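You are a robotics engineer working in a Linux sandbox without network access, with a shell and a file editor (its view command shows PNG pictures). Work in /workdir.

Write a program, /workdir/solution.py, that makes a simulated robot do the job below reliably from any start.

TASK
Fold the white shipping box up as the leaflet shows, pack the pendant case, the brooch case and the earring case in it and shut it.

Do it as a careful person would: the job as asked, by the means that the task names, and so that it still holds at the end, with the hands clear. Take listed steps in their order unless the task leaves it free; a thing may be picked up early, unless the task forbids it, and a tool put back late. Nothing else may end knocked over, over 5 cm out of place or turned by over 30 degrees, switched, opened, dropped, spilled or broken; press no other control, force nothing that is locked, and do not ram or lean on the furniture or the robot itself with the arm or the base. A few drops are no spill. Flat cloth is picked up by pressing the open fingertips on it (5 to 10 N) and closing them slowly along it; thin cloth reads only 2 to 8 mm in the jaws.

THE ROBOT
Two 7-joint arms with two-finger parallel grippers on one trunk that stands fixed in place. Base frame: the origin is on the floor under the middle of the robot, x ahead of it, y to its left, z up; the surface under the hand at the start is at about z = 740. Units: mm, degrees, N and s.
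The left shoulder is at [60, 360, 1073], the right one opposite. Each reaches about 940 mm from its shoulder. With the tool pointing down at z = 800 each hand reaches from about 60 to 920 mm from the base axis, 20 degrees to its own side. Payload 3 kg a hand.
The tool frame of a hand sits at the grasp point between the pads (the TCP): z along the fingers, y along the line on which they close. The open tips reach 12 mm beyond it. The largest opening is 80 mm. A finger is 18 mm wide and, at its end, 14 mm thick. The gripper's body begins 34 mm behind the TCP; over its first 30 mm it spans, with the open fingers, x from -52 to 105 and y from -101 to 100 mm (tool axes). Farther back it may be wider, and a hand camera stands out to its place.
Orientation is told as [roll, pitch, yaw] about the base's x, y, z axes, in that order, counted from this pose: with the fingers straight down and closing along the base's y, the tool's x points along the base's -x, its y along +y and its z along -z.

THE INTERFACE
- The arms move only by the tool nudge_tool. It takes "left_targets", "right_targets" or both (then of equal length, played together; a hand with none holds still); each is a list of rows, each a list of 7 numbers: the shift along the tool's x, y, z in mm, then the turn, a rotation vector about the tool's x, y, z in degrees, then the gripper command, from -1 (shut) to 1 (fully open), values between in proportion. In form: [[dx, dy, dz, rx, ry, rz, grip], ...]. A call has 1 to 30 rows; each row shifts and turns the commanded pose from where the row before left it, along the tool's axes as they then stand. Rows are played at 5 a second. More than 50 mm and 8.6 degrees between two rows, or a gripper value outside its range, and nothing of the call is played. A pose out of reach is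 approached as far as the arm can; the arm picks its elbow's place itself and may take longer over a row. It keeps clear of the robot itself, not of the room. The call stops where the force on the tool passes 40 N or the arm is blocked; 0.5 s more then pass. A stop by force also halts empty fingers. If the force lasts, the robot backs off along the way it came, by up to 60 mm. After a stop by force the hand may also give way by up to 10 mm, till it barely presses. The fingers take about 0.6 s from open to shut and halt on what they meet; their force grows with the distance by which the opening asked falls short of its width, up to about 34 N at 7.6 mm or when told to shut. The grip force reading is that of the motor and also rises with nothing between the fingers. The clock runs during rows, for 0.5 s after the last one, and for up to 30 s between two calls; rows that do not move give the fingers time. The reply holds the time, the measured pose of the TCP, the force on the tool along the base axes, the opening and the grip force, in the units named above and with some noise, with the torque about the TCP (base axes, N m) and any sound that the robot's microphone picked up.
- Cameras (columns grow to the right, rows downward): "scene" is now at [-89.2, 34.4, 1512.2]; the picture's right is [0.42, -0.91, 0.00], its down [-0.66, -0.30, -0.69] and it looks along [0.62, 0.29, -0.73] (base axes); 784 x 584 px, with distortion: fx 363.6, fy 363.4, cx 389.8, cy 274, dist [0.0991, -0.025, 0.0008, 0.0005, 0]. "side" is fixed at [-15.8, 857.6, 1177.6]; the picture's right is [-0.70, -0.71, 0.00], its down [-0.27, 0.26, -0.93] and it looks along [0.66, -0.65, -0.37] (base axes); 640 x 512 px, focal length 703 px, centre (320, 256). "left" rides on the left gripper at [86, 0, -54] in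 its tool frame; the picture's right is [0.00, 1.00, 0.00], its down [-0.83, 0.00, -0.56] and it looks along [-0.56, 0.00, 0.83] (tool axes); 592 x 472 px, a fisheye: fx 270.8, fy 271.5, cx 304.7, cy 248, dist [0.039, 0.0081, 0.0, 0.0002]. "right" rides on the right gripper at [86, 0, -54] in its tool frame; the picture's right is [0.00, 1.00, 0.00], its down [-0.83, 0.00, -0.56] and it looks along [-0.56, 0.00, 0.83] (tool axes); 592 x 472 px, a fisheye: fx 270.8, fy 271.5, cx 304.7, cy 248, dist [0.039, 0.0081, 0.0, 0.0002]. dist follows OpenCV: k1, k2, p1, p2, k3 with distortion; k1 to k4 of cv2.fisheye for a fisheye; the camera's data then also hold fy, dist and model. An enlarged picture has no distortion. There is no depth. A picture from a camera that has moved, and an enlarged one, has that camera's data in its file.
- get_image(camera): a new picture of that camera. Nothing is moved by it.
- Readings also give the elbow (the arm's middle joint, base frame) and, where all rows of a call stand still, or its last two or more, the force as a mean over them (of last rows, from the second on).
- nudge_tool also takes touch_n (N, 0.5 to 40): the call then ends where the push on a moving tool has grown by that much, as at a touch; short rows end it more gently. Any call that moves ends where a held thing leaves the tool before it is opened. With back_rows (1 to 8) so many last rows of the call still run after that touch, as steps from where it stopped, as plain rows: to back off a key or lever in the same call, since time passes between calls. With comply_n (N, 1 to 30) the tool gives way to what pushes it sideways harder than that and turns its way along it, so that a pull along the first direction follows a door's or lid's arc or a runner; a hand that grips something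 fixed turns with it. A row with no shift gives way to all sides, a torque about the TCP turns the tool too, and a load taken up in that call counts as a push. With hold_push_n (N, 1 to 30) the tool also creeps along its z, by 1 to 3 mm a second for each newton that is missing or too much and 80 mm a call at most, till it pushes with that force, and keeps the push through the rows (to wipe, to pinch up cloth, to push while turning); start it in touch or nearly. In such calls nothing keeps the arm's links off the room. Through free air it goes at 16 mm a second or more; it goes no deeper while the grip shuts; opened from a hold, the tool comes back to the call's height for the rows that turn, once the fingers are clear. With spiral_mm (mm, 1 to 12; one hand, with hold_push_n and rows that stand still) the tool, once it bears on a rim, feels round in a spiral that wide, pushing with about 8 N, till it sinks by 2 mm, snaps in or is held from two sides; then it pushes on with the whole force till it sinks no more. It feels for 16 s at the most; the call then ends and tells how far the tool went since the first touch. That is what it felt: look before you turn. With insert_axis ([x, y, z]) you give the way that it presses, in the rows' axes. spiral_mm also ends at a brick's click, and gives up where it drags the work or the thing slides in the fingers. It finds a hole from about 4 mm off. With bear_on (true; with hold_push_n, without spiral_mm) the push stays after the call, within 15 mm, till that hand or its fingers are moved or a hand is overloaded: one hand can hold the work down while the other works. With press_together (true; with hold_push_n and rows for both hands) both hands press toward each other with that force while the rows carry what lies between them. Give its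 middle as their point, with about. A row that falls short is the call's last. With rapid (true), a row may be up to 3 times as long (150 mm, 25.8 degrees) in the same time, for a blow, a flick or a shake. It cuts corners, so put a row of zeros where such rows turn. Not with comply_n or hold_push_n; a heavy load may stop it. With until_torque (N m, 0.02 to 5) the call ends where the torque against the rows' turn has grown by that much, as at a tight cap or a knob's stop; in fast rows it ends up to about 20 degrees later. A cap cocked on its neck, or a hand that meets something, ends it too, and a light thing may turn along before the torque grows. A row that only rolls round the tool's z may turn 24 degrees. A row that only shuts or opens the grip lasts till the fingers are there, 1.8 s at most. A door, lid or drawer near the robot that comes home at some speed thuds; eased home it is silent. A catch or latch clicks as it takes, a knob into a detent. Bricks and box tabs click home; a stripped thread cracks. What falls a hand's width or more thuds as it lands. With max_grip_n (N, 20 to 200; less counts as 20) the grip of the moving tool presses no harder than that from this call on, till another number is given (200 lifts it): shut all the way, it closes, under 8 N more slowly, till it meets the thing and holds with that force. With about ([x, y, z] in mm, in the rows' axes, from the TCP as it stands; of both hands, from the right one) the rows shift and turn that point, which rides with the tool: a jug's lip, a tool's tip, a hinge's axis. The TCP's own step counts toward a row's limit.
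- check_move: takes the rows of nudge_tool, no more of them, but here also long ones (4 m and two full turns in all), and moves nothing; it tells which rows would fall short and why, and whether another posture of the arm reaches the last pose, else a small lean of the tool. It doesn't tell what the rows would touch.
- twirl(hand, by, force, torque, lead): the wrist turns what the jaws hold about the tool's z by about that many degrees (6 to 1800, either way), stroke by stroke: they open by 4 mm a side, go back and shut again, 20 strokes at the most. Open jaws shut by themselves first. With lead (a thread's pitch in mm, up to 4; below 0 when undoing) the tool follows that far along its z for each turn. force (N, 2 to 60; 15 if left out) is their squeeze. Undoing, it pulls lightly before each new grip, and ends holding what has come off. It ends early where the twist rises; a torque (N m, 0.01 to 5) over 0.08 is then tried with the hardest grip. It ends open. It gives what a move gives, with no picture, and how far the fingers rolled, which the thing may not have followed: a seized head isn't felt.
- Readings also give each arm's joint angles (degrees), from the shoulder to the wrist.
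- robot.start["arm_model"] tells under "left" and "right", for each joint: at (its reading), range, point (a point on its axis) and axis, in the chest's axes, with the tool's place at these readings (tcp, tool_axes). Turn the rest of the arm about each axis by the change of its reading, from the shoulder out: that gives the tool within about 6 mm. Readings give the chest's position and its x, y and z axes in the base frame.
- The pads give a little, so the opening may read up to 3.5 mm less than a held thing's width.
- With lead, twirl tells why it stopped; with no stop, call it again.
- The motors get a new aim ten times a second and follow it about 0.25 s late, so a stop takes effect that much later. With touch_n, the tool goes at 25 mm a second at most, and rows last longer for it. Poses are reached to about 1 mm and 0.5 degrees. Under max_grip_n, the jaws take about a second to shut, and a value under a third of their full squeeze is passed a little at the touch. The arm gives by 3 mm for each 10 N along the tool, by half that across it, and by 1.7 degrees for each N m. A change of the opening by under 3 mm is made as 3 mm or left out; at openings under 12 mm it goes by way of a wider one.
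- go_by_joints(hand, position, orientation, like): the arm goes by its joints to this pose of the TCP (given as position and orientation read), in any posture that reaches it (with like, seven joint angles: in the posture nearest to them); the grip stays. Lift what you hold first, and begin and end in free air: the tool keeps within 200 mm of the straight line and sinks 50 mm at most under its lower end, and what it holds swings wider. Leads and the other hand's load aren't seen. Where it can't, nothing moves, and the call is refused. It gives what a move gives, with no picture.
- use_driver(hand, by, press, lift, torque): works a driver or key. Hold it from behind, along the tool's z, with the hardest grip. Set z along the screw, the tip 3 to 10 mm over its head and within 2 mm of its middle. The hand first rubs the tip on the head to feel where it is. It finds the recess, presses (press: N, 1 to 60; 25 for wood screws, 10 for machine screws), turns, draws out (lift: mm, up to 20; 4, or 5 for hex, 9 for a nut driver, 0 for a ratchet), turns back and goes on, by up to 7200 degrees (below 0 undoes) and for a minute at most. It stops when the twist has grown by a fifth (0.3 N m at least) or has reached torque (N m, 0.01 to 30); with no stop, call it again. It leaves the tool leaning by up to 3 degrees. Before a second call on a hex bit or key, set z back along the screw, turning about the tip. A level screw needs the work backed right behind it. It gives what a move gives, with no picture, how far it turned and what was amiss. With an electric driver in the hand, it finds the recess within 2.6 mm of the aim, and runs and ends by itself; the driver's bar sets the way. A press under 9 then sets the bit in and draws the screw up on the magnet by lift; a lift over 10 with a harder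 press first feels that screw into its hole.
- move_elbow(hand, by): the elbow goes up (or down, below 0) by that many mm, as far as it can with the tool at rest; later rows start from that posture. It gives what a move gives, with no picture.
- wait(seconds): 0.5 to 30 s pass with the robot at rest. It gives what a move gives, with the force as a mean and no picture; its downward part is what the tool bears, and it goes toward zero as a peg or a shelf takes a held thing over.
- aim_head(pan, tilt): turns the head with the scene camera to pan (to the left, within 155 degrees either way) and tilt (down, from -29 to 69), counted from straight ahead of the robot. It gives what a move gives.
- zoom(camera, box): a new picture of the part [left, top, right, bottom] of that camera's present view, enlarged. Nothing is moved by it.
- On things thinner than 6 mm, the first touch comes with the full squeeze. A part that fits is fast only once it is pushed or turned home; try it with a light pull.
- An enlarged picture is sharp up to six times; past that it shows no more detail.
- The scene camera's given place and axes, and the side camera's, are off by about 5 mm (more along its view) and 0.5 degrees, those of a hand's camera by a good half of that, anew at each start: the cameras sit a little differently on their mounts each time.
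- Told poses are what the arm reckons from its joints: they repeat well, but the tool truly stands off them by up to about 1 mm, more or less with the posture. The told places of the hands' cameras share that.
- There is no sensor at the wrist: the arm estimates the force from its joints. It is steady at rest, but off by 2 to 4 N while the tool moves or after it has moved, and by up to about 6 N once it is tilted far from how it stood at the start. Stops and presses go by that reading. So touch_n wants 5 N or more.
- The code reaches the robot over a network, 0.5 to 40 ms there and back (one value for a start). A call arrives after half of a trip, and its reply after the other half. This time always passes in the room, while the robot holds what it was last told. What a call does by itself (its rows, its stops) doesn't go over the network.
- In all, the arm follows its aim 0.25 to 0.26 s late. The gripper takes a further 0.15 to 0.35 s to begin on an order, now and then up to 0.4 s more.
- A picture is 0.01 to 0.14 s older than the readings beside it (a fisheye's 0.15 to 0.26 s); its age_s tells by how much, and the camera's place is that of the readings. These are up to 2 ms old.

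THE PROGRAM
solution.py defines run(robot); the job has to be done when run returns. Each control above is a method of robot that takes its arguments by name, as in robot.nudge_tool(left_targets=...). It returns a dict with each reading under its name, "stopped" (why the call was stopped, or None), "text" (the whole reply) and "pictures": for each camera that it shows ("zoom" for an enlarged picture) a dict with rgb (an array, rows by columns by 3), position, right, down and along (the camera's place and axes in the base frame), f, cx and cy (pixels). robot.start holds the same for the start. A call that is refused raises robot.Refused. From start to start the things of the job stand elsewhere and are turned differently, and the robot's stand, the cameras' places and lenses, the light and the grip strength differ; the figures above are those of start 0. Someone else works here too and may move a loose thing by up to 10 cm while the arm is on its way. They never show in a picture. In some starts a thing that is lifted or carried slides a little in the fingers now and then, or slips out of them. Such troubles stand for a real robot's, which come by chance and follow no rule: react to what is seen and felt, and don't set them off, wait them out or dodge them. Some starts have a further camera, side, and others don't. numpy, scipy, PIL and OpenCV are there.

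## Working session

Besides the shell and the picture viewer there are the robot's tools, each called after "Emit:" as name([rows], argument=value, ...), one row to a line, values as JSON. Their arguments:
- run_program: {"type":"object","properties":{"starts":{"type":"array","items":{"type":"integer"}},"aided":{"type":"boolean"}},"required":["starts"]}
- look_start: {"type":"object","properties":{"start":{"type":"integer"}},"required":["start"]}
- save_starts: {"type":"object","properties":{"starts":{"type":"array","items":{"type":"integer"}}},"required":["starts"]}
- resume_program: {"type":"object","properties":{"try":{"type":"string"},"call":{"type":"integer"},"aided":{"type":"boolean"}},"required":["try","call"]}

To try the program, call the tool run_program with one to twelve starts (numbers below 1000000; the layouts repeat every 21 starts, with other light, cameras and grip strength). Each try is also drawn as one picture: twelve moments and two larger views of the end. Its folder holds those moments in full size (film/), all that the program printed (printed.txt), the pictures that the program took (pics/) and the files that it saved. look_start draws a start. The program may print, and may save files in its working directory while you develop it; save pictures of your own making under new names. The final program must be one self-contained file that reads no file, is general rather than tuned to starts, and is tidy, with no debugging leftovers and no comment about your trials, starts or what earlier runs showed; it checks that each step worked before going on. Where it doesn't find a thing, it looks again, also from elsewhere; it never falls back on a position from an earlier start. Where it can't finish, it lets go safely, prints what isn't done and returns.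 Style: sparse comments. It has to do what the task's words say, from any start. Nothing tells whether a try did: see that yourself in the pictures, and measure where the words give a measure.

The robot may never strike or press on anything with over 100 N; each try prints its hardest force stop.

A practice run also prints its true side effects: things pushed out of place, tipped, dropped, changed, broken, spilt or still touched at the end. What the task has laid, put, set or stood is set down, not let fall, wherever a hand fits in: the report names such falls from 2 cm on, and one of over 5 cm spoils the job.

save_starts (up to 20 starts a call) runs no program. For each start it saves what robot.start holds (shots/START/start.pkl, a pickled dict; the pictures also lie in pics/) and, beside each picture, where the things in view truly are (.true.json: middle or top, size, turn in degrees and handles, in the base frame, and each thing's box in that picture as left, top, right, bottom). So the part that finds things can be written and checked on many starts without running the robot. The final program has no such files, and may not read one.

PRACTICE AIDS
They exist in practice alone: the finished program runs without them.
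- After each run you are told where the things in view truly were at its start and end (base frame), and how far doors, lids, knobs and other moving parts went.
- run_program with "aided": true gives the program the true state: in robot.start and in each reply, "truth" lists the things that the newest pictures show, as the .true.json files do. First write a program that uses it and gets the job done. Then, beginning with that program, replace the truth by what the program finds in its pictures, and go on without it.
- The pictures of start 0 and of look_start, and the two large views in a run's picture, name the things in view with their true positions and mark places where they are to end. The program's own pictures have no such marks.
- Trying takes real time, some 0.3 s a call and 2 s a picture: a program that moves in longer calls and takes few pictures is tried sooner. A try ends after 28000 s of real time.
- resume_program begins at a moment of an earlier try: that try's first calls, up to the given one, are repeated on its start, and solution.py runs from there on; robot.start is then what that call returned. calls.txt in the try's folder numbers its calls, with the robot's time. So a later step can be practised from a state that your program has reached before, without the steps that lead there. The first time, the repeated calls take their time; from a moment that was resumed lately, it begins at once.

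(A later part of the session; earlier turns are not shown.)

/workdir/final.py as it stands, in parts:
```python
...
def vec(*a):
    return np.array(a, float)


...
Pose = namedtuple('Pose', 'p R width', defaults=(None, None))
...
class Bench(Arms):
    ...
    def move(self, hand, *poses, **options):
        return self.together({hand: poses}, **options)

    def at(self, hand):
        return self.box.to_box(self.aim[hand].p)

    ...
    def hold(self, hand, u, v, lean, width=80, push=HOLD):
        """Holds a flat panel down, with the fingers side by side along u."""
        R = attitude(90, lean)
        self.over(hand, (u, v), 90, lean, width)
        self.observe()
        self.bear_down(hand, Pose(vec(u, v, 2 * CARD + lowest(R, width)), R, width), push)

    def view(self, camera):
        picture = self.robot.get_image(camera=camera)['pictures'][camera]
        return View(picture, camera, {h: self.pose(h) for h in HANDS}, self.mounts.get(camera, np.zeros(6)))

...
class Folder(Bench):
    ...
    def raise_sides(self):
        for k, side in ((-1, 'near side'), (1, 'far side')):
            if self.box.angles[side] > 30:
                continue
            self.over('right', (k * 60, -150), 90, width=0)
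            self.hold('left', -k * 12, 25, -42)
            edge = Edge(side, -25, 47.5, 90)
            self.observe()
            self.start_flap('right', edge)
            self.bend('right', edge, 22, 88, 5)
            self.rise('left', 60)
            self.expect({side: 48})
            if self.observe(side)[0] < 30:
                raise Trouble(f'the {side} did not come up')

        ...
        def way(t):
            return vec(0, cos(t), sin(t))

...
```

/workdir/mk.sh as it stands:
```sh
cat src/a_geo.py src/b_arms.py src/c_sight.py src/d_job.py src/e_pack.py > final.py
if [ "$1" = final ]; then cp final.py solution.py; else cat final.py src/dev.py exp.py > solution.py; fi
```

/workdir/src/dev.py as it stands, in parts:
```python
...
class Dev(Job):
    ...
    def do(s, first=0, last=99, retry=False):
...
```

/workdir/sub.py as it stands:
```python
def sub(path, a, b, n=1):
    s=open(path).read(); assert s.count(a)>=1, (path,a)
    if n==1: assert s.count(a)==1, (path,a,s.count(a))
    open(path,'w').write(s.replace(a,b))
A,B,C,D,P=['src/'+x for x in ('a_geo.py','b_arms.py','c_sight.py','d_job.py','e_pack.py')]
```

```bash
cd /workdir; cat > th.py <<'E'
import re,sys,glob,numpy as np,collections
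out=collections.defaultdict(list)
for f in sorted(glob.glob(sys.argv[1]+'/log.txt')):
    prev=None; cnt=collections.Counter()
    for l in open(f):
        m=re.findall(r'([lLrR])\[([^\]]*)\]F\[([^\]]*)\]',l); name=l.split()[2].split(':')[0]
        cur=[(h,np.array(p.split(),float),np.array(F.split(),float)) for h,p,F in m]
        if prev:
            for a,b,o in zip(prev,cur,cur[::-1]):
                if b[0].islower() and a[2][2]>15 and name not in('wait',):
                    d=b[1]-a[1]
                    if np.linalg.norm(d[:2])>0.7: out[name,b[0],tuple(np.round(a[1][:2]/12).astype(int)*12),int(np.sign(round(o[1][0]/60)))].append(d[:2])
        prev=cur
for k,v in out.items(): print(k[0],k[1],[int(x) for x in k[2]],k[3],len(v),np.mean(v,0).round(1),np.abs(v).max().round(1))
E
python3 th.py 'runs/080*' | awk '$6>=3'; sed -n 400,581p src/d_job.py
```

```text
start_flap l [12, 24] -1 11 [1.3 0.1] 3.1
rise r [0, -48] 0 10 [-1.1 -0.5] 1.5
over l [0, -144] -1 3 [0.4 0. ] 1.2
swing_back l [0, 72] 0 20 [0.4 0.1] 1.6
over l [0, 72] -1 10 [-1.8 -0.6] 2.3
bend r [0, -156] -1 4 [0.8 0.2] 0.9
start_flap l [0, -144] -1 9 [ 0.9 -0.1] 1.4
rise l [0, -144] -1 16 [-1.1 -0. ] 1.7
grip_front r [0, -96] 0 3 [-0.2  2.1] 3.6
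roll_front r [0, -96] 0 3 [-0.3 -0.7] 0.9
            path = [on_wall((0, 118, 23)), *path, on_wall((0, 74, 37.5), 47)]
            self.move('left', on_wall((0, 118, 90)), on_wall((0, 118, 60)), settle=1, free=True)
        self.move('left', *path, corner((0, 29, 50), 47, 15), step=5, jaws=6)
        self.move('left', *[tucking(b) for b in (100, 110, 120, 130, 140, 150, 156)], step=2.5)

    def lock_front(self):
        """Pinches the double wall low down and rocks the jaws till both tabs click into the base."""
        def pinching(v, z, lean, width=0):
            return by_point((0, v, z), attitude(0, lean), (0, 0, TIP), width)

        def rock(pull):
            self.move('left', pinching(62, 12, 8, 30), step=2.5, settle=1, max_grip_n=20)
            self.move('left', pinching(67, 12, 8, 12), pinching(68, 12, 8), step=2.5, jaws=3.1, settle=4)
            for lean in (-3, 8, -5, 9, -7, 10):
                if self.clicks < 2:
                    self.move('left', pinching(pull, 12, lean), step=2.5, angle=2.5, settle=2)
            self.move('left', pinching(68.5, 13, 0), step=2.5, angle=2.5)
            self.grip('left', 30)

        if self.box.angles['front'] < 80:
            self.clicks = 0
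            self.square_sides()
        if self.clicks < 2:
            self.roll_front()
            for pull in (70, 72, 74):
                if self.clicks < 2:
                    rock(pull)
            self.expect({'front': 90, 'rim': 83, 'inner': 96})
            if self.look('front')[0] < 80 or self.clicks < 2:
                raise Trouble('the tabs did not click home')
            self.press_rim()
        self.expect({'rim': 88, 'inner': 91})

    def press_rim(self):
        """The tabs catch while the wall's top still slants; this seats them fully."""
        pose = Pose(vec(0, 68.5, 51 + TIP), attitude(-90), 80)
        self.over('left', pose.p, -90, width=80)
        self.bear_down('left', pose, 28)
        self.wait(1)
        self.over('left', (0, 68.5), 0, z=150)

    def grip_front(self):
        self.move('left', Pose((0, 68.5, 90), attitude(0), 34), free=True)
        self.move('left', Pose((0, 68.5, 45)), step=10, settle=1, max_grip_n=20)
        self.move('left', Pose(None, None, 0), jaws=3.1, settle=4)
        if not 6 < self.pose('left').width < 14:
            raise Trouble('the front wall is not in the jaws')

    def draw_tray(self):
        """Draws the tray to its place by the front wall."""
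        for _ in range(3):
            if not self.off(TRAY, 15):
                return
            self.look()
            self.grip_front()
            self.box = Box(*TRAY, self.box.place[2], 0, self.box.angles)
            self.move('left', Pose((0, 68.5, 45.5), attitude(0)), step=8, angle=2, settle=2)
            self.grip('left', 34)
            self.fix(self.look_views())
        raise Trouble('the tray does not come to its place')

    def start_back(self):
        """Breaks the back wall's crease by tipping the tray up; lifting the lid might break the lid's crease instead."""
        def tipped(t):
            return Pose(vec(0, -72, CARD) + turn([t, 0, 0]) @ vec(0, 140.5, 45), attitude(0, t / 4))

        self.over('left', (0, 68.5), 0, width=34, z=150)
        self.hold('right', 0, -94, 30)
        self.observe()
        self.grip_front()
        self.move('left', *[tipped(t) for t in range(2, 21, 2)], step=5)
        self.wait(2)
        self.move('left', *[tipped(t) for t in range(18, -1, -2)], step=8, settle=1)
        self.grip('left', 34)
        if self.look('front', 'back')[0] < 80:
            raise Trouble('the front wall has come loose')

    def hold_lid(self):
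        self.hold('left', 0, -142, -42, push=28)
        self.expect({'back': 0, 'lid': 0})
        self.observe(parts=family('back'))

    def hold_rim(self, yaw=90):
        pose = by_point((0, 70, 51), attitude(yaw, -44), (-8 * sin(yaw), 0, TIP), 80)
        self.over('left', pose.p, yaw, -44, 80)
        self.observe()
        self.bear_down('left', pose, 22)

    def swing_back(self, entry, r, top, dwell):
        """Gets a slanted finger under the lid's end and stands the back wall up with it."""
        R = attitude(-90, 45)

        def under(v, z):
            return by_point((0, v, z), R, (9, 0, TIP), 0)

        def lifting(t):
            return under(-72 - r * cos(t), CARD + r * sin(t))

        self.over('right', under(entry, 0).p, -90, 45, 0, z=110)
        self.hold_rim()
        self.move('right', under(entry, 14.5), settle=1, free=True)
        self.move('right', under(-77 - r, 14.5), lifting(7), lifting(12), step=6)
        self.move('right', *[lifting(t) for t in np.linspace(15, top, 30)], step=12)
        self.wait(dwell)
        self.move('right', *[lifting(t) for t in np.linspace(top, 35, 14)[1:]], under(-285, 110), step=18)

    def raise_back(self):
        """The flap is started first, so that a finger gets under the lid."""
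        if self.box.angles['back'] > 20:
            return
        self.lock_front()
        self.draw_tray()
        self.start_back()
        if self.box.angles['flap'] < 25:
            self.over('right', (-60, -304), 0, width=0)
            self.hold_lid()
            edge = Edge('flap', -58, 39, 0)
            self.start_flap('right', edge)
            self.bend('right', edge, 20, 70, 3)
            self.expect({'flap': 36})
            if self.observe('flap', parts=family('back'))[0] < 25:
                raise Trouble('the flap did not come up')
            self.over('left', (0, 100), 0)
            self.expect({'back': 4})
        self.swing_back(-302, 198, 102, 0.5)
        self.rise('right', 230)
        self.over('right', (-60, -200), 0, z=230)
        self.expect({'back': 36})
        if self.observe('back', 'lid')[0] < 20:
            raise Trouble('the back wall did not come up')

    def lay_lid(self):
        """Lays the lid back on the table by a wing, where its creases can be worked."""
        def on_wing(t):
            return Pose(vec(-112, -72 - 125 * cos(t) + FINGER, 3 + 125 * sin(t) + TIP))

        if 'left' not in self.pressing:
            self.hold_rim()
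        self.over('right', on_wing(55).p, 0, width=0, z=230)
        self.move('right', on_wing(55), free=True)
        self.move('right', *[on_wing(t) for t in np.arange(50, 1, -4)], step=10)
        self.wait(2)
        self.rise('right')
        self.rise('left')
        self.expect({'back': 9})
        self.observe('back', 'lid')

    def fold_tucks(self):
        """The wings have to lean in to pass the side walls; the flap has to spring out against the front wall."""
        self.draw_tray()
        if self.box.angles['back'] > 18:
            self.lay_lid()
        self.over('right', (-140, -250), 90, width=0)
        self.hold_lid()
        tucks = ((Edge('near wing', -205, 39.7, 90), 162, 91), (Edge('far wing', -205, 39.7, 90), 162, 91),
                 (Edge('flap', -58, 39, 0), 112, 57))
        for edge, top, least in tucks:
            for _ in range(3):
                now = self.box.angles[edge.name]
                if now >= least:
                    break
                if now < 12:
                    self.start_flap('right', edge)
                elif now > least - 15:
                    top = min(top + (least + 3 - now) / 0.6, 174)
                self.bend('right', edge, max(now, 20), top)
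                self.expect({edge.name: max(now, 0.58 * top)})
                self.observe(edge.name, parts=family('back'))
            if self.box.angles[edge.name] < least - 3:
                raise Trouble(f'the {edge.name} does not stay folded')
        self.over('right', (0, -300), 0)
        self.over('left', (0, 100), 0, width=80)
        self.expect({'back': 10})
        self.observe('back')

    def stand_back(self):
        self.draw_tray()
        if self.box.angles['back'] < 35:
            self.swing_back(-290, 162, 100, 8)
            self.expect({'back': 52})
            if self.look('back', 'lid')[0] < 35:
                raise Trouble('the back wall does not stay up')
```

```bash
cd /workdir; python3 - <<'E'
from sub import *
sub(D, """            self.hold('left', -k * 12, 25, -42)
""", """            self.hold('left', -k * 12, 25, -42)
            if k < 0:
                self.brace('left', vec(-3, 0, 0))
""")
sub(D, """    def view(self, camera):
""", """    def brace(self, hand, shift):
        \"\"\"A pressing hand pulls outward by itself; this sets it against a push that goes the same way.\"\"\"
        self.move(hand, Pose(self.at(hand) + shift), step=1)
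        self.pressing[hand] = self.aim[hand]

    def view(self, camera):
""")
E
cat > exp.py <<'E'
def run(robot):
    j = Dev(robot); j.do(0, 1, retry=True)
E
sh mk.sh; python3 -c "import solution"
```

```text
(no output)
```

Emit:
run_program(starts=[61,68,73], aided=true)

```text
start 61: the program ran to its end; ended at 133 s after 87 calls; force stops 0; side effects: none; picture: runs/099_start61/film.png
truly, at the start (base frame, mm): white shipping box middle [670.0, 120.0, 741.0], turned -180.0 degrees; pendant case middle [677.0, 381.0, 756.0], turned 92.0 degrees; white shipping box inside top [670.0, 118.0, 743.0], turned -180.0 degrees; brooch case middle [593.0, 370.0, 756.0], turned 97.0 degrees; earring case middle [510.0, 360.0, 756.0], turned 102.0 degrees; white shipping box back wall middle [670.0, 24.0, 741.0], turned to -0.0 degrees (shut 90.0, open 0.0); white shipping box lid middle [670.0, -67.0, 741.0], turned to 0.0 degrees (shut 90.0, open 0.0); order board middle [593.0, 370.0, 743.0], turned 97.0 degrees; white shipping box left lid wing middle [780.0, -70.0, 741.0], turned to 0.0 degrees (shut 90.0, open 0.0); white shipping box left back ear middle [790.0, 24.0, 741.0], turned to 0.0 degrees (shut 90.0, open 0.0); white shipping box right lid wing middle [560.0, -70.0, 741.0], turned to 0.0 degrees (shut 90.0, open 0.0); white shipping box right back ear middle [550.0, 24.0, 741.0], turned to 0.0 degrees (shut 90.0, open 0.0); white shipping box lid flap middle [670.0, -153.0, 741.0], turned to 0.0 degrees (shut 90.0, open 0.0); box leaflet middle [930.0, 60.0, 873.0], turned -90.0 degrees; white shipping box left side middle [791.0, 120.0, 741.0], turned to 0.0 degrees (shut 90.0, open 0.0); white shipping box right side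 middle [549.0, 120.0, 741.0], turned to 0.0 degrees (shut 90.0, open 0.0)
truly, at the end (base frame, mm): white shipping box middle [504.0, 47.0, 742.0], turned -179.0 degrees; pendant case middle [677.0, 381.0, 756.0], turned 92.0 degrees; white shipping box inside top [504.0, 46.0, 743.0], turned -179.0 degrees; brooch case middle [593.0, 370.0, 756.0], turned 97.0 degrees; earring case middle [510.0, 360.0, 756.0], turned 102.0 degrees; white shipping box front wall middle [502.0, 143.0, 742.0], turned to 0.0 degrees (shut 90.0, open 0.0); white shipping box left side middle [616.0, 50.0, 760.0], turned to 48.9 degrees (shut 90.0, open 0.0); white shipping box right side middle [391.0, 45.0, 759.0], turned to 48.0 degrees (shut 90.0, open 0.0); white shipping box wall top middle [501.0, 170.0, 742.0], turned to 0.1 degrees (shut 90.0, open 0.0); white shipping box left back ear middle [618.0, -46.0, 760.0], turned to 0.0 degrees (shut 90.0, open 0.0); white shipping box right front ear middle [389.0, 142.0, 759.0], turned to 0.0 degrees (shut 90.0, open 0.0); white shipping box back wall middle [506.0, -48.0, 742.0], turned to -0.0 degrees (shut 90.0, open 0.0); white shipping box inner wall middle [501.0, 197.0, 742.0], turned to 0.0 degrees (shut 90.0, open 0.0); white shipping box left front ear middle [614.0, 147.0, 760.0], turned to 0.0 degrees (shut 90.0, open 0.0); white shipping box right back ear middle [394.0, -50.0, 759.0], turned to 0.0 degrees (shut 90.0, open 0.0); white shipping box left lid wing middle [618.0, -140.0, 742.0], turned to 0.0 degrees (shut 90.0, open 0.0)
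truly, parts that move: white shipping box back wall turns from 90 (shut) to 0 (open) degrees: -0 at the start, -0 to -0 on the way, -0 at the end; white shipping box lid turns from 90 (shut) to 0 (open) degrees: 0 at the start, 0 to 0 on the way, -0 at the end; white shipping box left lid wing turns from 90 (shut) to 0 (open) degrees: 0 at the start, 0 to 0 on the way, 0 at the end; white shipping box left back ear turns from 90 (shut) to 0 (open) degrees: 0 at the start, 0 to 0 on the way, 0 at the end; white shipping box right lid wing turns from 90 (shut) to 0 (open) degrees: 0 at the start, 0 to 0 on the way, 0 at the end; white shipping box right back ear turns from 90 (shut) to 0 (open) degrees: 0 at the start, 0 to 0 on the way, 0 at the end; white shipping box lid flap turns from 90 (shut) to 0 (open) degrees: 0 at the start, 0 to 0 on the way, 0 at the end; white shipping box left side turns from 90 (shut) to 0 (open) degrees: 0 at the start, 0 to 87 on the way, 48.9 at the end

start 68: the program ran to its end; ended at 133 s after 86 calls; force stops 0; side effects: none; picture: runs/099_start68/film.png
truly, at the start (base frame, mm): white shipping box middle [670.0, 120.0, 741.0], turned -180.0 degrees; pendant case middle [596.0, 363.0, 756.0], turned -15.0 degrees; white shipping box inside top [670.0, 118.0, 743.0], turned -180.0 degrees; brooch case middle [610.0, 447.0, 756.0], turned -10.0 degrees; earring case middle [624.0, 529.0, 756.0], turned -5.0 degrees; white shipping box right back ear middle [550.0, 24.0, 741.0], turned to 0.0 degrees (shut 90.0, open 0.0); white shipping box right side middle [549.0, 120.0, 741.0], turned to 0.0 degrees (shut 90.0, open 0.0); white shipping box right lid wing middle [560.0, -70.0, 741.0], turned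 to 0.0 degrees (shut 90.0, open 0.0); white shipping box right front ear middle [549.0, 217.0, 741.0], turned to -0.0 degrees (shut 90.0, open 0.0); white shipping box back wall middle [670.0, 24.0, 741.0], turned to -0.0 degrees (shut 90.0, open 0.0); white shipping box lid middle [670.0, -67.0, 741.0], turned to 0.0 degrees (shut 90.0, open 0.0); order board middle [610.0, 447.0, 743.0], turned -10.0 degrees; white shipping box front wall middle [670.0, 215.0, 741.0], turned to -0.0 degrees (shut 90.0, open 0.0); white shipping box wall top middle [670.0, 243.0, 741.0], turned to -0.0 degrees (shut 90.0, open 0.0); white shipping box lid flap middle [670.0, -153.0, 741.0], turned to 0.0 degrees (shut 90.0, open 0.0); white shipping box inner wall middle [670.0, 270.0, 741.0], turned to 0.0 degrees (shut 90.0, open 0.0)
truly, at the end (base frame, mm): white shipping box middle [502.0, 44.0, 742.0], turned -178.0 degrees; pendant case middle [596.0, 363.0, 756.0], turned -15.0 degrees; white shipping box inside top [502.0, 42.0, 743.0], turned -178.0 degrees; brooch case middle [610.0, 447.0, 756.0], turned -10.0 degrees; earring case middle [624.0, 529.0, 756.0], turned -5.0 degrees; white shipping box front wall middle [498.0, 140.0, 742.0], turned to 0.0 degrees (shut 90.0, open 0.0); white shipping box left side middle [615.0, 49.0, 760.0], turned to 48.4 degrees (shut 90.0, open 0.0); white shipping box right side middle [390.0, 40.0, 759.0], turned to 48.0 degrees (shut 90.0, open 0.0); white shipping box wall top middle [497.0, 167.0, 742.0], turned to 0.0 degrees (shut 90.0, open 0.0); white shipping box left back ear middle [618.0, -47.0, 759.0], turned to 0.0 degrees (shut 90.0, open 0.0); white shipping box right front ear middle [386.0, 137.0, 759.0], turned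 to 0.0 degrees (shut 90.0, open 0.0); white shipping box back wall middle [506.0, -52.0, 742.0], turned to 0.0 degrees (shut 90.0, open 0.0); white shipping box inner wall middle [496.0, 194.0, 742.0], turned to 0.0 degrees (shut 90.0, open 0.0); white shipping box left front ear middle [611.0, 146.0, 759.0], turned to 0.0 degrees (shut 90.0, open 0.0); white shipping box right back ear middle [394.0, -55.0, 759.0], turned to 0.0 degrees (shut 90.0, open 0.0); white shipping box left lid wing middle [620.0, -141.0, 742.0], turned to 0.0 degrees (shut 90.0, open 0.0)
truly, parts that move: white shipping box right back ear turns from 90 (shut) to 0 (open) degrees: 0 at the start, 0 to 0 on the way, 0 at the end; white shipping box right side turns from 90 (shut) to 0 (open) degrees: 0 at the start, 0 to 85.5 on the way, 48 at the end; white shipping box right lid wing turns from 90 (shut) to 0 (open) degrees: 0 at the start, 0 to 0.1 on the way, 0.1 at the end; white shipping box right front ear turns from 90 (shut) to 0 (open) degrees: -0 at the start, -0 to -0 on the way, 0 at the end; white shipping box back wall turns from 90 (shut) to 0 (open) degrees: -0 at the start, -0 to -0 on the way, 0 at the end; white shipping box lid turns from 90 (shut) to 0 (open) degrees: 0 at the start, 0 to 0 on the way, -0 at the end; white shipping box front wall turns from 90 (shut) to 0 (open) degrees: -0 at the start, -0 to -0 on the way, 0 at the end; white shipping box wall top turns from 90 (shut) to 0 (open) degrees: -0 at the start, -0 to -0 on the way, 0 at the end

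start 73: the program ran to its end; ended at 128 s after 86 calls; force stops 0; side effects: none; picture: runs/099_start73/film.png
truly, at the start (base frame, mm): white shipping box middle [620.0, 120.0, 741.0], turned -180.0 degrees; pendant case middle [500.0, 424.0, 756.0], turned -95.0 degrees; white shipping box inside top [620.0, 118.0, 743.0], turned -180.0 degrees; brooch case middle [585.0, 423.0, 756.0], turned -90.0 degrees; earring case middle [668.0, 422.0, 756.0], turned -85.0 degrees; white shipping box back wall middle [620.0, 24.0, 741.0], turned to -0.0 degrees (shut 90.0, open 0.0); white shipping box lid middle [620.0, -67.0, 741.0], turned to 0.0 degrees (shut 90.0, open 0.0); white shipping box right back ear middle [500.0, 24.0, 741.0], turned to 0.0 degrees (shut 90.0, open 0.0); white shipping box right lid wing middle [510.0, -70.0, 741.0], turned to 0.0 degrees (shut 90.0, open 0.0); white shipping box left back ear middle [740.0, 24.0, 741.0], turned to 0.0 degrees (shut 90.0, open 0.0); white shipping box left lid wing middle [730.0, -70.0, 741.0], turned to 0.0 degrees (shut 90.0, open 0.0); white shipping box lid flap middle [620.0, -153.0, 741.0], turned to 0.0 degrees (shut 90.0, open 0.0); white shipping box right side middle [499.0, 120.0, 741.0], turned to 0.0 degrees (shut 90.0, open 0.0); white shipping box left side middle [741.0, 120.0, 741.0], turned to 0.0 degrees (shut 90.0, open 0.0); box leaflet middle [880.0, 60.0, 873.0], turned -90.0 degrees; white shipping box front wall middle [620.0, 215.0, 741.0], turned to -0.0 degrees (shut 90.0, open 0.0)
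truly, at the end (base frame, mm): white shipping box middle [498.0, 43.0, 742.0], turned -179.0 degrees; pendant case middle [500.0, 424.0, 756.0], turned -95.0 degrees; white shipping box inside top [498.0, 41.0, 743.0], turned -179.0 degrees; brooch case middle [585.0, 423.0, 756.0], turned -90.0 degrees; earring case middle [668.0, 422.0, 756.0], turned -85.0 degrees; white shipping box front wall middle [495.0, 138.0, 742.0], turned to 0.0 degrees (shut 90.0, open 0.0); white shipping box left side middle [610.0, 46.0, 760.0], turned to 48.6 degrees (shut 90.0, open 0.0); white shipping box right side middle [385.0, 40.0, 759.0], turned to 47.7 degrees (shut 90.0, open 0.0); white shipping box wall top middle [494.0, 166.0, 742.0], turned to 0.0 degrees (shut 90.0, open 0.0); white shipping box left back ear middle [612.0, -50.0, 759.0], turned to 0.0 degrees (shut 90.0, open 0.0); white shipping box right front ear middle [382.0, 137.0, 759.0], turned to 0.0 degrees (shut 90.0, open 0.0); white shipping box back wall middle [500.0, -53.0, 741.0], turned to -0.0 degrees (shut 90.0, open 0.0); white shipping box inner wall middle [494.0, 193.0, 742.0], turned to 0.0 degrees (shut 90.0, open 0.0); white shipping box left front ear middle [607.0, 143.0, 760.0], turned to 0.0 degrees (shut 90.0, open 0.0); white shipping box right back ear middle [388.0, -56.0, 759.0], turned to 0.0 degrees (shut 90.0, open 0.0); white shipping box left lid wing middle [613.0, -144.0, 742.0], turned to 0.0 degrees (shut 90.0, open 0.0)
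truly, parts that move: white shipping box back wall turns from 90 (shut) to 0 (open) degrees: -0 at the start, -0 to -0 on the way, -0 at the end; white shipping box lid turns from 90 (shut) to 0 (open) degrees: 0 at the start, 0 to 0 on the way, -0 at the end; white shipping box right back ear turns from 90 (shut) to 0 (open) degrees: 0 at the start, 0 to 0 on the way, 0 at the end; white shipping box right lid wing turns from 90 (shut) to 0 (open) degrees: 0 at the start, 0 to 0 on the way, 0 at the end; white shipping box left back ear turns from 90 (shut) to 0 (open) degrees: 0 at the start, 0 to 0 on the way, 0 at the end; white shipping box left lid wing turns from 90 (shut) to 0 (open) degrees: 0 at the start, 0 to 0 on the way, 0 at the end; white shipping box lid flap turns from 90 (shut) to 0 (open) degrees: 0 at the start, 0 to 0 on the way, 0 at the end; white shipping box right side turns from 90 (shut) to 0 (open) degrees: 0 at the start, 0 to 85.3 on the way, 47.7 at the end
```

```bash
cd /workdir; for f in runs/099*/log.txt; do echo $f; cat $(dirname $f)/printed.txt; grep -E 'bear_down:8|brace|start_flap:(3|4|19) |bend:18' $f | head -7 | cut -c1-100; done
```

```text
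runs/099_start61/log.txt
38 55.2 bear_down:8 L[12.1 24.9 17.1]F[-6 1 26]w79.9g0 r[-60.5 -150.5 129.5]F[-0 1 -1]w0.0g16 
39 56.4 brace:3 L[12.1 25 17.1]F[3 -1 24]w79.9g0 r[-60.3 -150.5 129.4]F[-1 1 -1]w0.0g16 
47 65.4 start_flap:4 l[12.3 25.1 17.1]F[3 -1 24]w79.9g0 R[-157.2 -24.9 12.6]F[-6 0 -1]w0.0g17 
48 66.7 start_flap:4 l[12.3 25.1 17.1]F[3 -1 23]w79.9g0 R[-156.9 -24.9 12.6]F[-9 2 -0]w0.0g16 
49 71.0 start_flap:19 l[12.4 25.1 17.1]F[3 -1 23]w79.9g0 R[-142.4 -25.2 46.4]F[-11 1 2]w0.0g17 
52 79.8 bend:18 l[12.5 25.1 17.1]F[3 -1 23]w79.9g0 R[-114.4 -25.1 50.8]F[-4 0 -0]w0.0g16 
68 99.8 bear_down:8 L[-12.3 24.9 17.3]F[-6 2 28]w79.9g0 r[59.9 -148.3 130.6]F[-2 2 -1]w0.0g16 
runs/099_start68/log.txt
37 53.7 bear_down:8 L[11.8 24.6 16.9]F[-4 1 28]w79.9g0 r[-60.5 -150.6 130.2]F[3 0 -1]w0.0g26 
38 54.8 brace:3 L[11.8 24.5 17 ]F[4 0 27]w79.9g0 r[-60.3 -150.6 130.1]F[3 -0 -1]w0.0g26 
46 64.9 start_flap:3 l[11.9 24.6 17 ]F[4 0 27]w79.9g0 R[-156.9 -24.4 11.9]F[-1 0 -1]w0.0g26 
47 66.0 start_flap:3 l[11.9 24.6 17 ]F[4 1 27]w79.9g0 R[-156.5 -24.4 11.9]F[-6 1 0]w0.0g26 
48 70.3 start_flap:19 l[12 24.6 17 ]F[5 0 27]w79.9g0 R[-141.6 -24.4 46.9]F[-7 -2 2]w0.0g26 
51 79.0 bend:18 l[12 24.6 17 ]F[4 1 27]w79.9g0 R[-114.2 -24.6 51.2]F[-3 -0 0]w0.0g26 
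67 99.2 bear_down:8 L[-12.2 24.9 17.1]F[-4 4 27]w79.9g0 r[59.2 -148.6 130.7]F[2 1 -2]w0.0g26 
runs/099_start73/log.txt
37 49.2 bear_down:8 L[12.5 24.4 17.3]F[-8 4 27]w79.7g0 r[-60.7 -150 130.4]F[-1 -1 1]w0.0g30 
38 50.3 brace:3 L[12.5 24.4 17.3]F[1 2 25]w79.7g0 r[-60.5 -150.1 130.3]F[-1 -1 1]w0.0g29 
46 60.2 start_flap:3 l[12.6 24.1 17.3]F[1 2 25]w79.7g0 R[-157.3 -24.8 12.3]F[-3 -1 1]w0.0g30 
47 61.3 start_flap:3 l[12.6 24.1 17.3]F[1 2 25]w79.7g0 R[-156.9 -24.8 12.3]F[-8 0 2]w0.0g29 
48 65.6 start_flap:19 l[12.8 24.1 17.3]F[2 2 25]w79.7g0 R[-142.4 -24.8 46.6]F[-10 -2 6]w0.0g29 
51 74.3 bend:18 l[12.8 24.2 17.3]F[2 2 25]w79.7g0 R[-114.7 -24.8 51.2]F[-3 -3 2]w0.0g30 
67 94.5 bear_down:8 L[-12.2 24.9 17.2]F[-6 4 25]w79.7g0 r[58.4 -148.8 130.6]F[0 -1 2]w0.0g30 
```

```bash
cd /workdir; sh mk.sh final; python3 - <<'E'
import ast,re,collections
src=open('solution.py').read(); t=ast.parse(src)
names=[n.name for n in ast.walk(t) if isinstance(n,(ast.FunctionDef,ast.ClassDef))]+[x.id for n in t.body if isinstance(n,ast.Assign) for tt in n.targets for x in ast.walk(tt) if isinstance(x,ast.Name)]+[a.asname or a.name for n in t.body if isinstance(n,(ast.Import,ast.ImportFrom)) for a in n.names]
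for n in names:
    if len(re.findall(r'\b'+n+r'\b',src))<2: print('unused',n)
print(len(src.splitlines()), max(map(len,src.splitlines())), re.findall(r'open\(|truth|print\(.*',src))
E
grep -n '#' solution.py; python3 -c "import solution"; cp solution.py old/solution_100.py; cp -r src old/src_100
```

```text
unused run
1580 140 ["print(f'{name}: {trouble}')", "print(f'getting clear: {trouble}')", "print('Not done: ' + ', '.join(step[0] for step in steps) if steps else 'The box is folded, packed and shut.')"]
19:TIP = 12.0          # fingertips beyond the TCP
20:FINGER = 13.5       # thickness of a fingertip
21:STIFFNESS = 2.7     # N for each mm that the arm gives
22:CARD = 1.5          # half the card's thickness
162:                # card that passes between shut fingers is reported as a lost grip
584:    # glare may eat one side of the patch, so its middle is only a rough start
646:WORK = vec(500, 40)         # where both hands reach all round the blank
647:TRAY = vec(500, 115)        # where the right arm has room behind the lid
1235:OVER_CASES = 54            # heights of the hand with a case in it
1238:FREE = vec(215, 30)        # a place beside the tray that the blank has left
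1389:            p[1] = min(p[1], 51.5) if p[1] < 69 else max(p[1], 86.5)    # keeps the fingers off the front wall
```

Emit:
run_program(starts=[75,76,77,78,79,80,81,82,83,84])

```text
start 75: the program ran to its end; ended at 1013 s after 618 calls; force stops 0; side effects: none; picture: runs/100_start75/film.png
truly, at the start (base frame, mm): white shipping box middle [670.0, 120.0, 741.0], turned -180.0 degrees; pendant case middle [724.0, 416.0, 756.0], turned 70.0 degrees; white shipping box inside top [670.0, 118.0, 743.0], turned -180.0 degrees; brooch case middle [641.0, 438.0, 756.0], turned 75.0 degrees; earring case middle [561.0, 459.0, 756.0], turned 80.0 degrees; white shipping box right back ear middle [550.0, 24.0, 741.0], turned to 0.0 degrees (shut 90.0, open 0.0); white shipping box right side middle [549.0, 120.0, 741.0], turned to 0.0 degrees (shut 90.0, open 0.0); white shipping box right lid wing middle [560.0, -70.0, 741.0], turned to 0.0 degrees (shut 90.0, open 0.0); white shipping box right front ear middle [549.0, 217.0, 741.0], turned to -0.0 degrees (shut 90.0, open 0.0); white shipping box back wall middle [670.0, 24.0, 741.0], turned to -0.0 degrees (shut 90.0, open 0.0); white shipping box lid middle [670.0, -67.0, 741.0], turned to 0.0 degrees (shut 90.0, open 0.0); white shipping box front wall middle [670.0, 215.0, 741.0], turned to -0.0 degrees (shut 90.0, open 0.0); order board middle [641.0, 438.0, 743.0], turned 75.0 degrees; white shipping box wall top middle [670.0, 243.0, 741.0], turned to -0.0 degrees (shut 90.0, open 0.0); white shipping box lid flap middle [670.0, -153.0, 741.0], turned to 0.0 degrees (shut 90.0, open 0.0); white shipping box inner wall middle [670.0, 270.0, 741.0], turned to 0.0 degrees (shut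 90.0, open 0.0)
truly, at the end (base frame, mm): white shipping box middle [504.0, 116.0, 741.0], turned 180.0 degrees; pendant case middle [448.0, 113.0, 753.0], turned 90.0 degrees; white shipping box inside top [504.0, 115.0, 743.0], turned 180.0 degrees; brooch case middle [560.0, 113.0, 753.0], turned 90.0 degrees; earring case middle [506.0, 113.0, 753.0], turned 90.0 degrees; white shipping box wall top middle [504.0, 185.0, 790.0], turned to 86.7 degrees (shut 90.0, open 0.0); white shipping box front wall middle [504.0, 188.0, 766.0], turned to 89.4 degrees (shut 90.0, open 0.0); white shipping box inner wall middle [504.0, 181.0, 766.0], turned to 92.5 degrees (shut 90.0, open 0.0); white shipping box lid flap middle [504.0, 177.0, 767.0], turned to 86.0 degrees (shut 90.0, open 0.0); white shipping box right front ear middle [436.0, 185.0, 766.0], turned to 89.6 degrees (shut 90.0, open 0.0); white shipping box left front ear middle [571.0, 185.0, 766.0], turned to 89.6 degrees (shut 90.0, open 0.0); white shipping box lid middle [504.0, 109.0, 788.0], turned to 93.7 degrees (shut 90.0, open 0.0); white shipping box back wall middle [503.0, 44.0, 766.0], turned to 87.5 degrees (shut 90.0, open 0.0); white shipping box right back ear middle [434.0, 48.0, 766.0], turned to 90.0 degrees (shut 90.0, open 0.0); white shipping box left back ear middle [573.0, 48.0, 766.0], turned to 89.9 degrees (shut 90.0, open 0.0); white shipping box right lid wing middle [412.0, 112.0, 770.0], turned to 92.3 degrees (shut 90.0, open 0.0)
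truly, parts that move: white shipping box right back ear turns from 90 (shut) to 0 (open) degrees: 0 at the start, -18.8 to 157 on the way, 90 at the end; white shipping box right side turns from 90 (shut) to 0 (open) degrees: 0 at the start, 0 to 144.4 on the way, 89.4 at the end; white shipping box right lid wing turns from 90 (shut) to 0 (open) degrees: 0 at the start, 0 to 155.5 on the way, 92.3 at the end; white shipping box right front ear turns from 90 (shut) to 0 (open) degrees: -0 at the start, -18.4 to 140.1 on the way, 89.6 at the end; white shipping box back wall turns from 90 (shut) to 0 (open) degrees: -0 at the start, -1.6 to 90.6 on the way, 87.5 at the end; white shipping box lid turns from 90 (shut) to 0 (open) degrees: 0 at the start, -2.5 to 93.7 on the way, 93.7 at the end; white shipping box front wall turns from 90 (shut) to 0 (open) degrees: -0 at the start, -0 to 91 on the way, 89.4 at the end; white shipping box wall top turns from 90 (shut) to 0 (open) degrees: -0 at the start, -0.2 to 97.4 on the way, 86.7 at the end
The box is folded, packed and shut.

start 76: the program ran to its end; ended at 1024 s after 640 calls; force stops 0; side effects: none; picture: runs/100_start76/film.png
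truly, at the start (base frame, mm): white shipping box middle [620.0, 120.0, 741.0], turned -180.0 degrees; pendant case middle [761.0, 405.0, 756.0], turned 64.0 degrees; white shipping box inside top [620.0, 118.0, 743.0], turned -180.0 degrees; brooch case middle [682.0, 436.0, 756.0], turned 69.0 degrees; earring case middle [605.0, 466.0, 756.0], turned 74.0 degrees; white shipping box back wall middle [620.0, 24.0, 741.0], turned to -0.0 degrees (shut 90.0, open 0.0); white shipping box right back ear middle [500.0, 24.0, 741.0], turned to 0.0 degrees (shut 90.0, open 0.0); white shipping box lid middle [620.0, -67.0, 741.0], turned to 0.0 degrees (shut 90.0, open 0.0); white shipping box right side middle [499.0, 120.0, 741.0], turned to 0.0 degrees (shut 90.0, open 0.0); white shipping box left back ear middle [740.0, 24.0, 741.0], turned to 0.0 degrees (shut 90.0, open 0.0); white shipping box right lid wing middle [510.0, -70.0, 741.0], turned to 0.0 degrees (shut 90.0, open 0.0); white shipping box left side middle [741.0, 120.0, 741.0], turned to 0.0 degrees (shut 90.0, open 0.0); white shipping box left lid wing middle [730.0, -70.0, 741.0], turned to 0.0 degrees (shut 90.0, open 0.0); white shipping box front wall middle [620.0, 215.0, 741.0], turned to -0.0 degrees (shut 90.0, open 0.0); box leaflet middle [880.0, 60.0, 873.0], turned -90.0 degrees; white shipping box lid flap middle [620.0, -153.0, 741.0], turned to 0.0 degrees (shut 90.0, open 0.0)
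truly, at the end (base frame, mm): white shipping box middle [504.0, 117.0, 741.0], turned 180.0 degrees; pendant case middle [449.0, 115.0, 753.0], turned 89.0 degrees; white shipping box inside top [504.0, 116.0, 743.0], turned 180.0 degrees; brooch case middle [559.0, 113.0, 753.0], turned 90.0 degrees; earring case middle [507.0, 114.0, 753.0], turned 89.0 degrees; white shipping box wall top middle [504.0, 186.0, 790.0], turned to 86.8 degrees (shut 90.0, open 0.0); white shipping box front wall middle [504.0, 189.0, 766.0], turned to 89.4 degrees (shut 90.0, open 0.0); white shipping box inner wall middle [504.0, 182.0, 766.0], turned to 92.4 degrees (shut 90.0, open 0.0); white shipping box lid flap middle [504.0, 177.0, 768.0], turned to 86.4 degrees (shut 90.0, open 0.0); white shipping box right front ear middle [437.0, 186.0, 766.0], turned to 89.6 degrees (shut 90.0, open 0.0); white shipping box left front ear middle [572.0, 185.0, 766.0], turned to 89.6 degrees (shut 90.0, open 0.0); white shipping box lid middle [504.0, 110.0, 789.0], turned to 93.3 degrees (shut 90.0, open 0.0); white shipping box back wall middle [503.0, 45.0, 766.0], turned to 87.4 degrees (shut 90.0, open 0.0); white shipping box right back ear middle [434.0, 49.0, 766.0], turned to 89.5 degrees (shut 90.0, open 0.0); white shipping box left back ear middle [573.0, 48.0, 766.0], turned to 89.5 degrees (shut 90.0, open 0.0); white shipping box right lid wing middle [412.0, 113.0, 771.0], turned to 92.0 degrees (shut 90.0, open 0.0)
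truly, parts that move: white shipping box back wall turns from 90 (shut) to 0 (open) degrees: -0 at the start, -1 to 90.6 on the way, 87.4 at the end; white shipping box right back ear turns from 90 (shut) to 0 (open) degrees: 0 at the start, -19.4 to 158.1 on the way, 89.5 at the end; white shipping box lid turns from 90 (shut) to 0 (open) degrees: 0 at the start, -2.5 to 93.3 on the way, 93.3 at the end; white shipping box right side turns from 90 (shut) to 0 (open) degrees: 0 at the start, 0 to 144.6 on the way, 89.3 at the end; white shipping box left back ear turns from 90 (shut) to 0 (open) degrees: 0 at the start, -22.4 to 157.6 on the way, 89.5 at the end; white shipping box right lid wing turns from 90 (shut) to 0 (open) degrees: 0 at the start, 0 to 155.4 on the way, 92 at the end; white shipping box left side turns from 90 (shut) to 0 (open) degrees: 0 at the start, 0 to 145.8 on the way, 89.3 at the end; white shipping box left lid wing turns from 90 (shut) to 0 (open) degrees: 0 at the start, 0 to 159.2 on the way, 94.1 at the end
The box is folded, packed and shut.

start 77: the program ran to its end; ended at 991 s after 619 calls; force stops 0; side effects: none; picture: runs/100_start77/film.png
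truly, at the start (base frame, mm): white shipping box middle [620.0, 120.0, 741.0], turned -180.0 degrees; pendant case middle [508.0, 386.0, 756.0], turned -67.0 degrees; white shipping box inside top [620.0, 118.0, 743.0], turned -180.0 degrees; brooch case middle [583.0, 426.0, 756.0], turned -62.0 degrees; earring case middle [656.0, 466.0, 756.0], turned -57.0 degrees; order board middle [583.0, 426.0, 743.0], turned -62.0 degrees; white shipping box lid middle [620.0, -67.0, 741.0], turned to 0.0 degrees (shut 90.0, open 0.0); white shipping box back wall middle [620.0, 24.0, 741.0], turned to -0.0 degrees (shut 90.0, open 0.0); white shipping box left lid wing middle [730.0, -70.0, 741.0], turned to 0.0 degrees (shut 90.0, open 0.0); white shipping box lid flap middle [620.0, -153.0, 741.0], turned to 0.0 degrees (shut 90.0, open 0.0); white shipping box right lid wing middle [510.0, -70.0, 741.0], turned to 0.0 degrees (shut 90.0, open 0.0); white shipping box left back ear middle [740.0, 24.0, 741.0], turned to 0.0 degrees (shut 90.0, open 0.0); white shipping box right back ear middle [500.0, 24.0, 741.0], turned to 0.0 degrees (shut 90.0, open 0.0); white shipping box inner wall middle [620.0, 270.0, 741.0], turned to 0.0 degrees (shut 90.0, open 0.0); box leaflet middle [880.0, 60.0, 873.0], turned -90.0 degrees; white shipping box right front ear middle [499.0, 217.0, 741.0], turned to -0.0 degrees (shut 90.0, open 0.0)
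truly, at the end (base frame, mm): white shipping box middle [505.0, 117.0, 741.0], turned -180.0 degrees; pendant case middle [452.0, 115.0, 753.0], turned -90.0 degrees; white shipping box inside top [505.0, 116.0, 743.0], turned -180.0 degrees; brooch case middle [561.0, 115.0, 753.0], turned -90.0 degrees; earring case middle [506.0, 115.0, 753.0], turned -91.0 degrees; white shipping box wall top middle [505.0, 186.0, 790.0], turned to 87.4 degrees (shut 90.0, open 0.0); white shipping box front wall middle [505.0, 189.0, 766.0], turned to 89.4 degrees (shut 90.0, open 0.0); white shipping box inner wall middle [505.0, 182.0, 766.0], turned to 91.7 degrees (shut 90.0, open 0.0); white shipping box lid flap middle [505.0, 177.0, 768.0], turned to 86.5 degrees (shut 90.0, open 0.0); white shipping box right front ear middle [437.0, 185.0, 766.0], turned to 89.6 degrees (shut 90.0, open 0.0); white shipping box left front ear middle [572.0, 186.0, 766.0], turned to 89.6 degrees (shut 90.0, open 0.0); white shipping box lid middle [505.0, 110.0, 789.0], turned to 93.2 degrees (shut 90.0, open 0.0); white shipping box back wall middle [506.0, 45.0, 766.0], turned to 87.4 degrees (shut 90.0, open 0.0); white shipping box right back ear middle [436.0, 48.0, 766.0], turned to 89.4 degrees (shut 90.0, open 0.0); white shipping box left back ear middle [575.0, 49.0, 766.0], turned to 89.4 degrees (shut 90.0, open 0.0); white shipping box right lid wing middle [416.0, 113.0, 771.0], turned to 97.8 degrees (shut 90.0, open 0.0)
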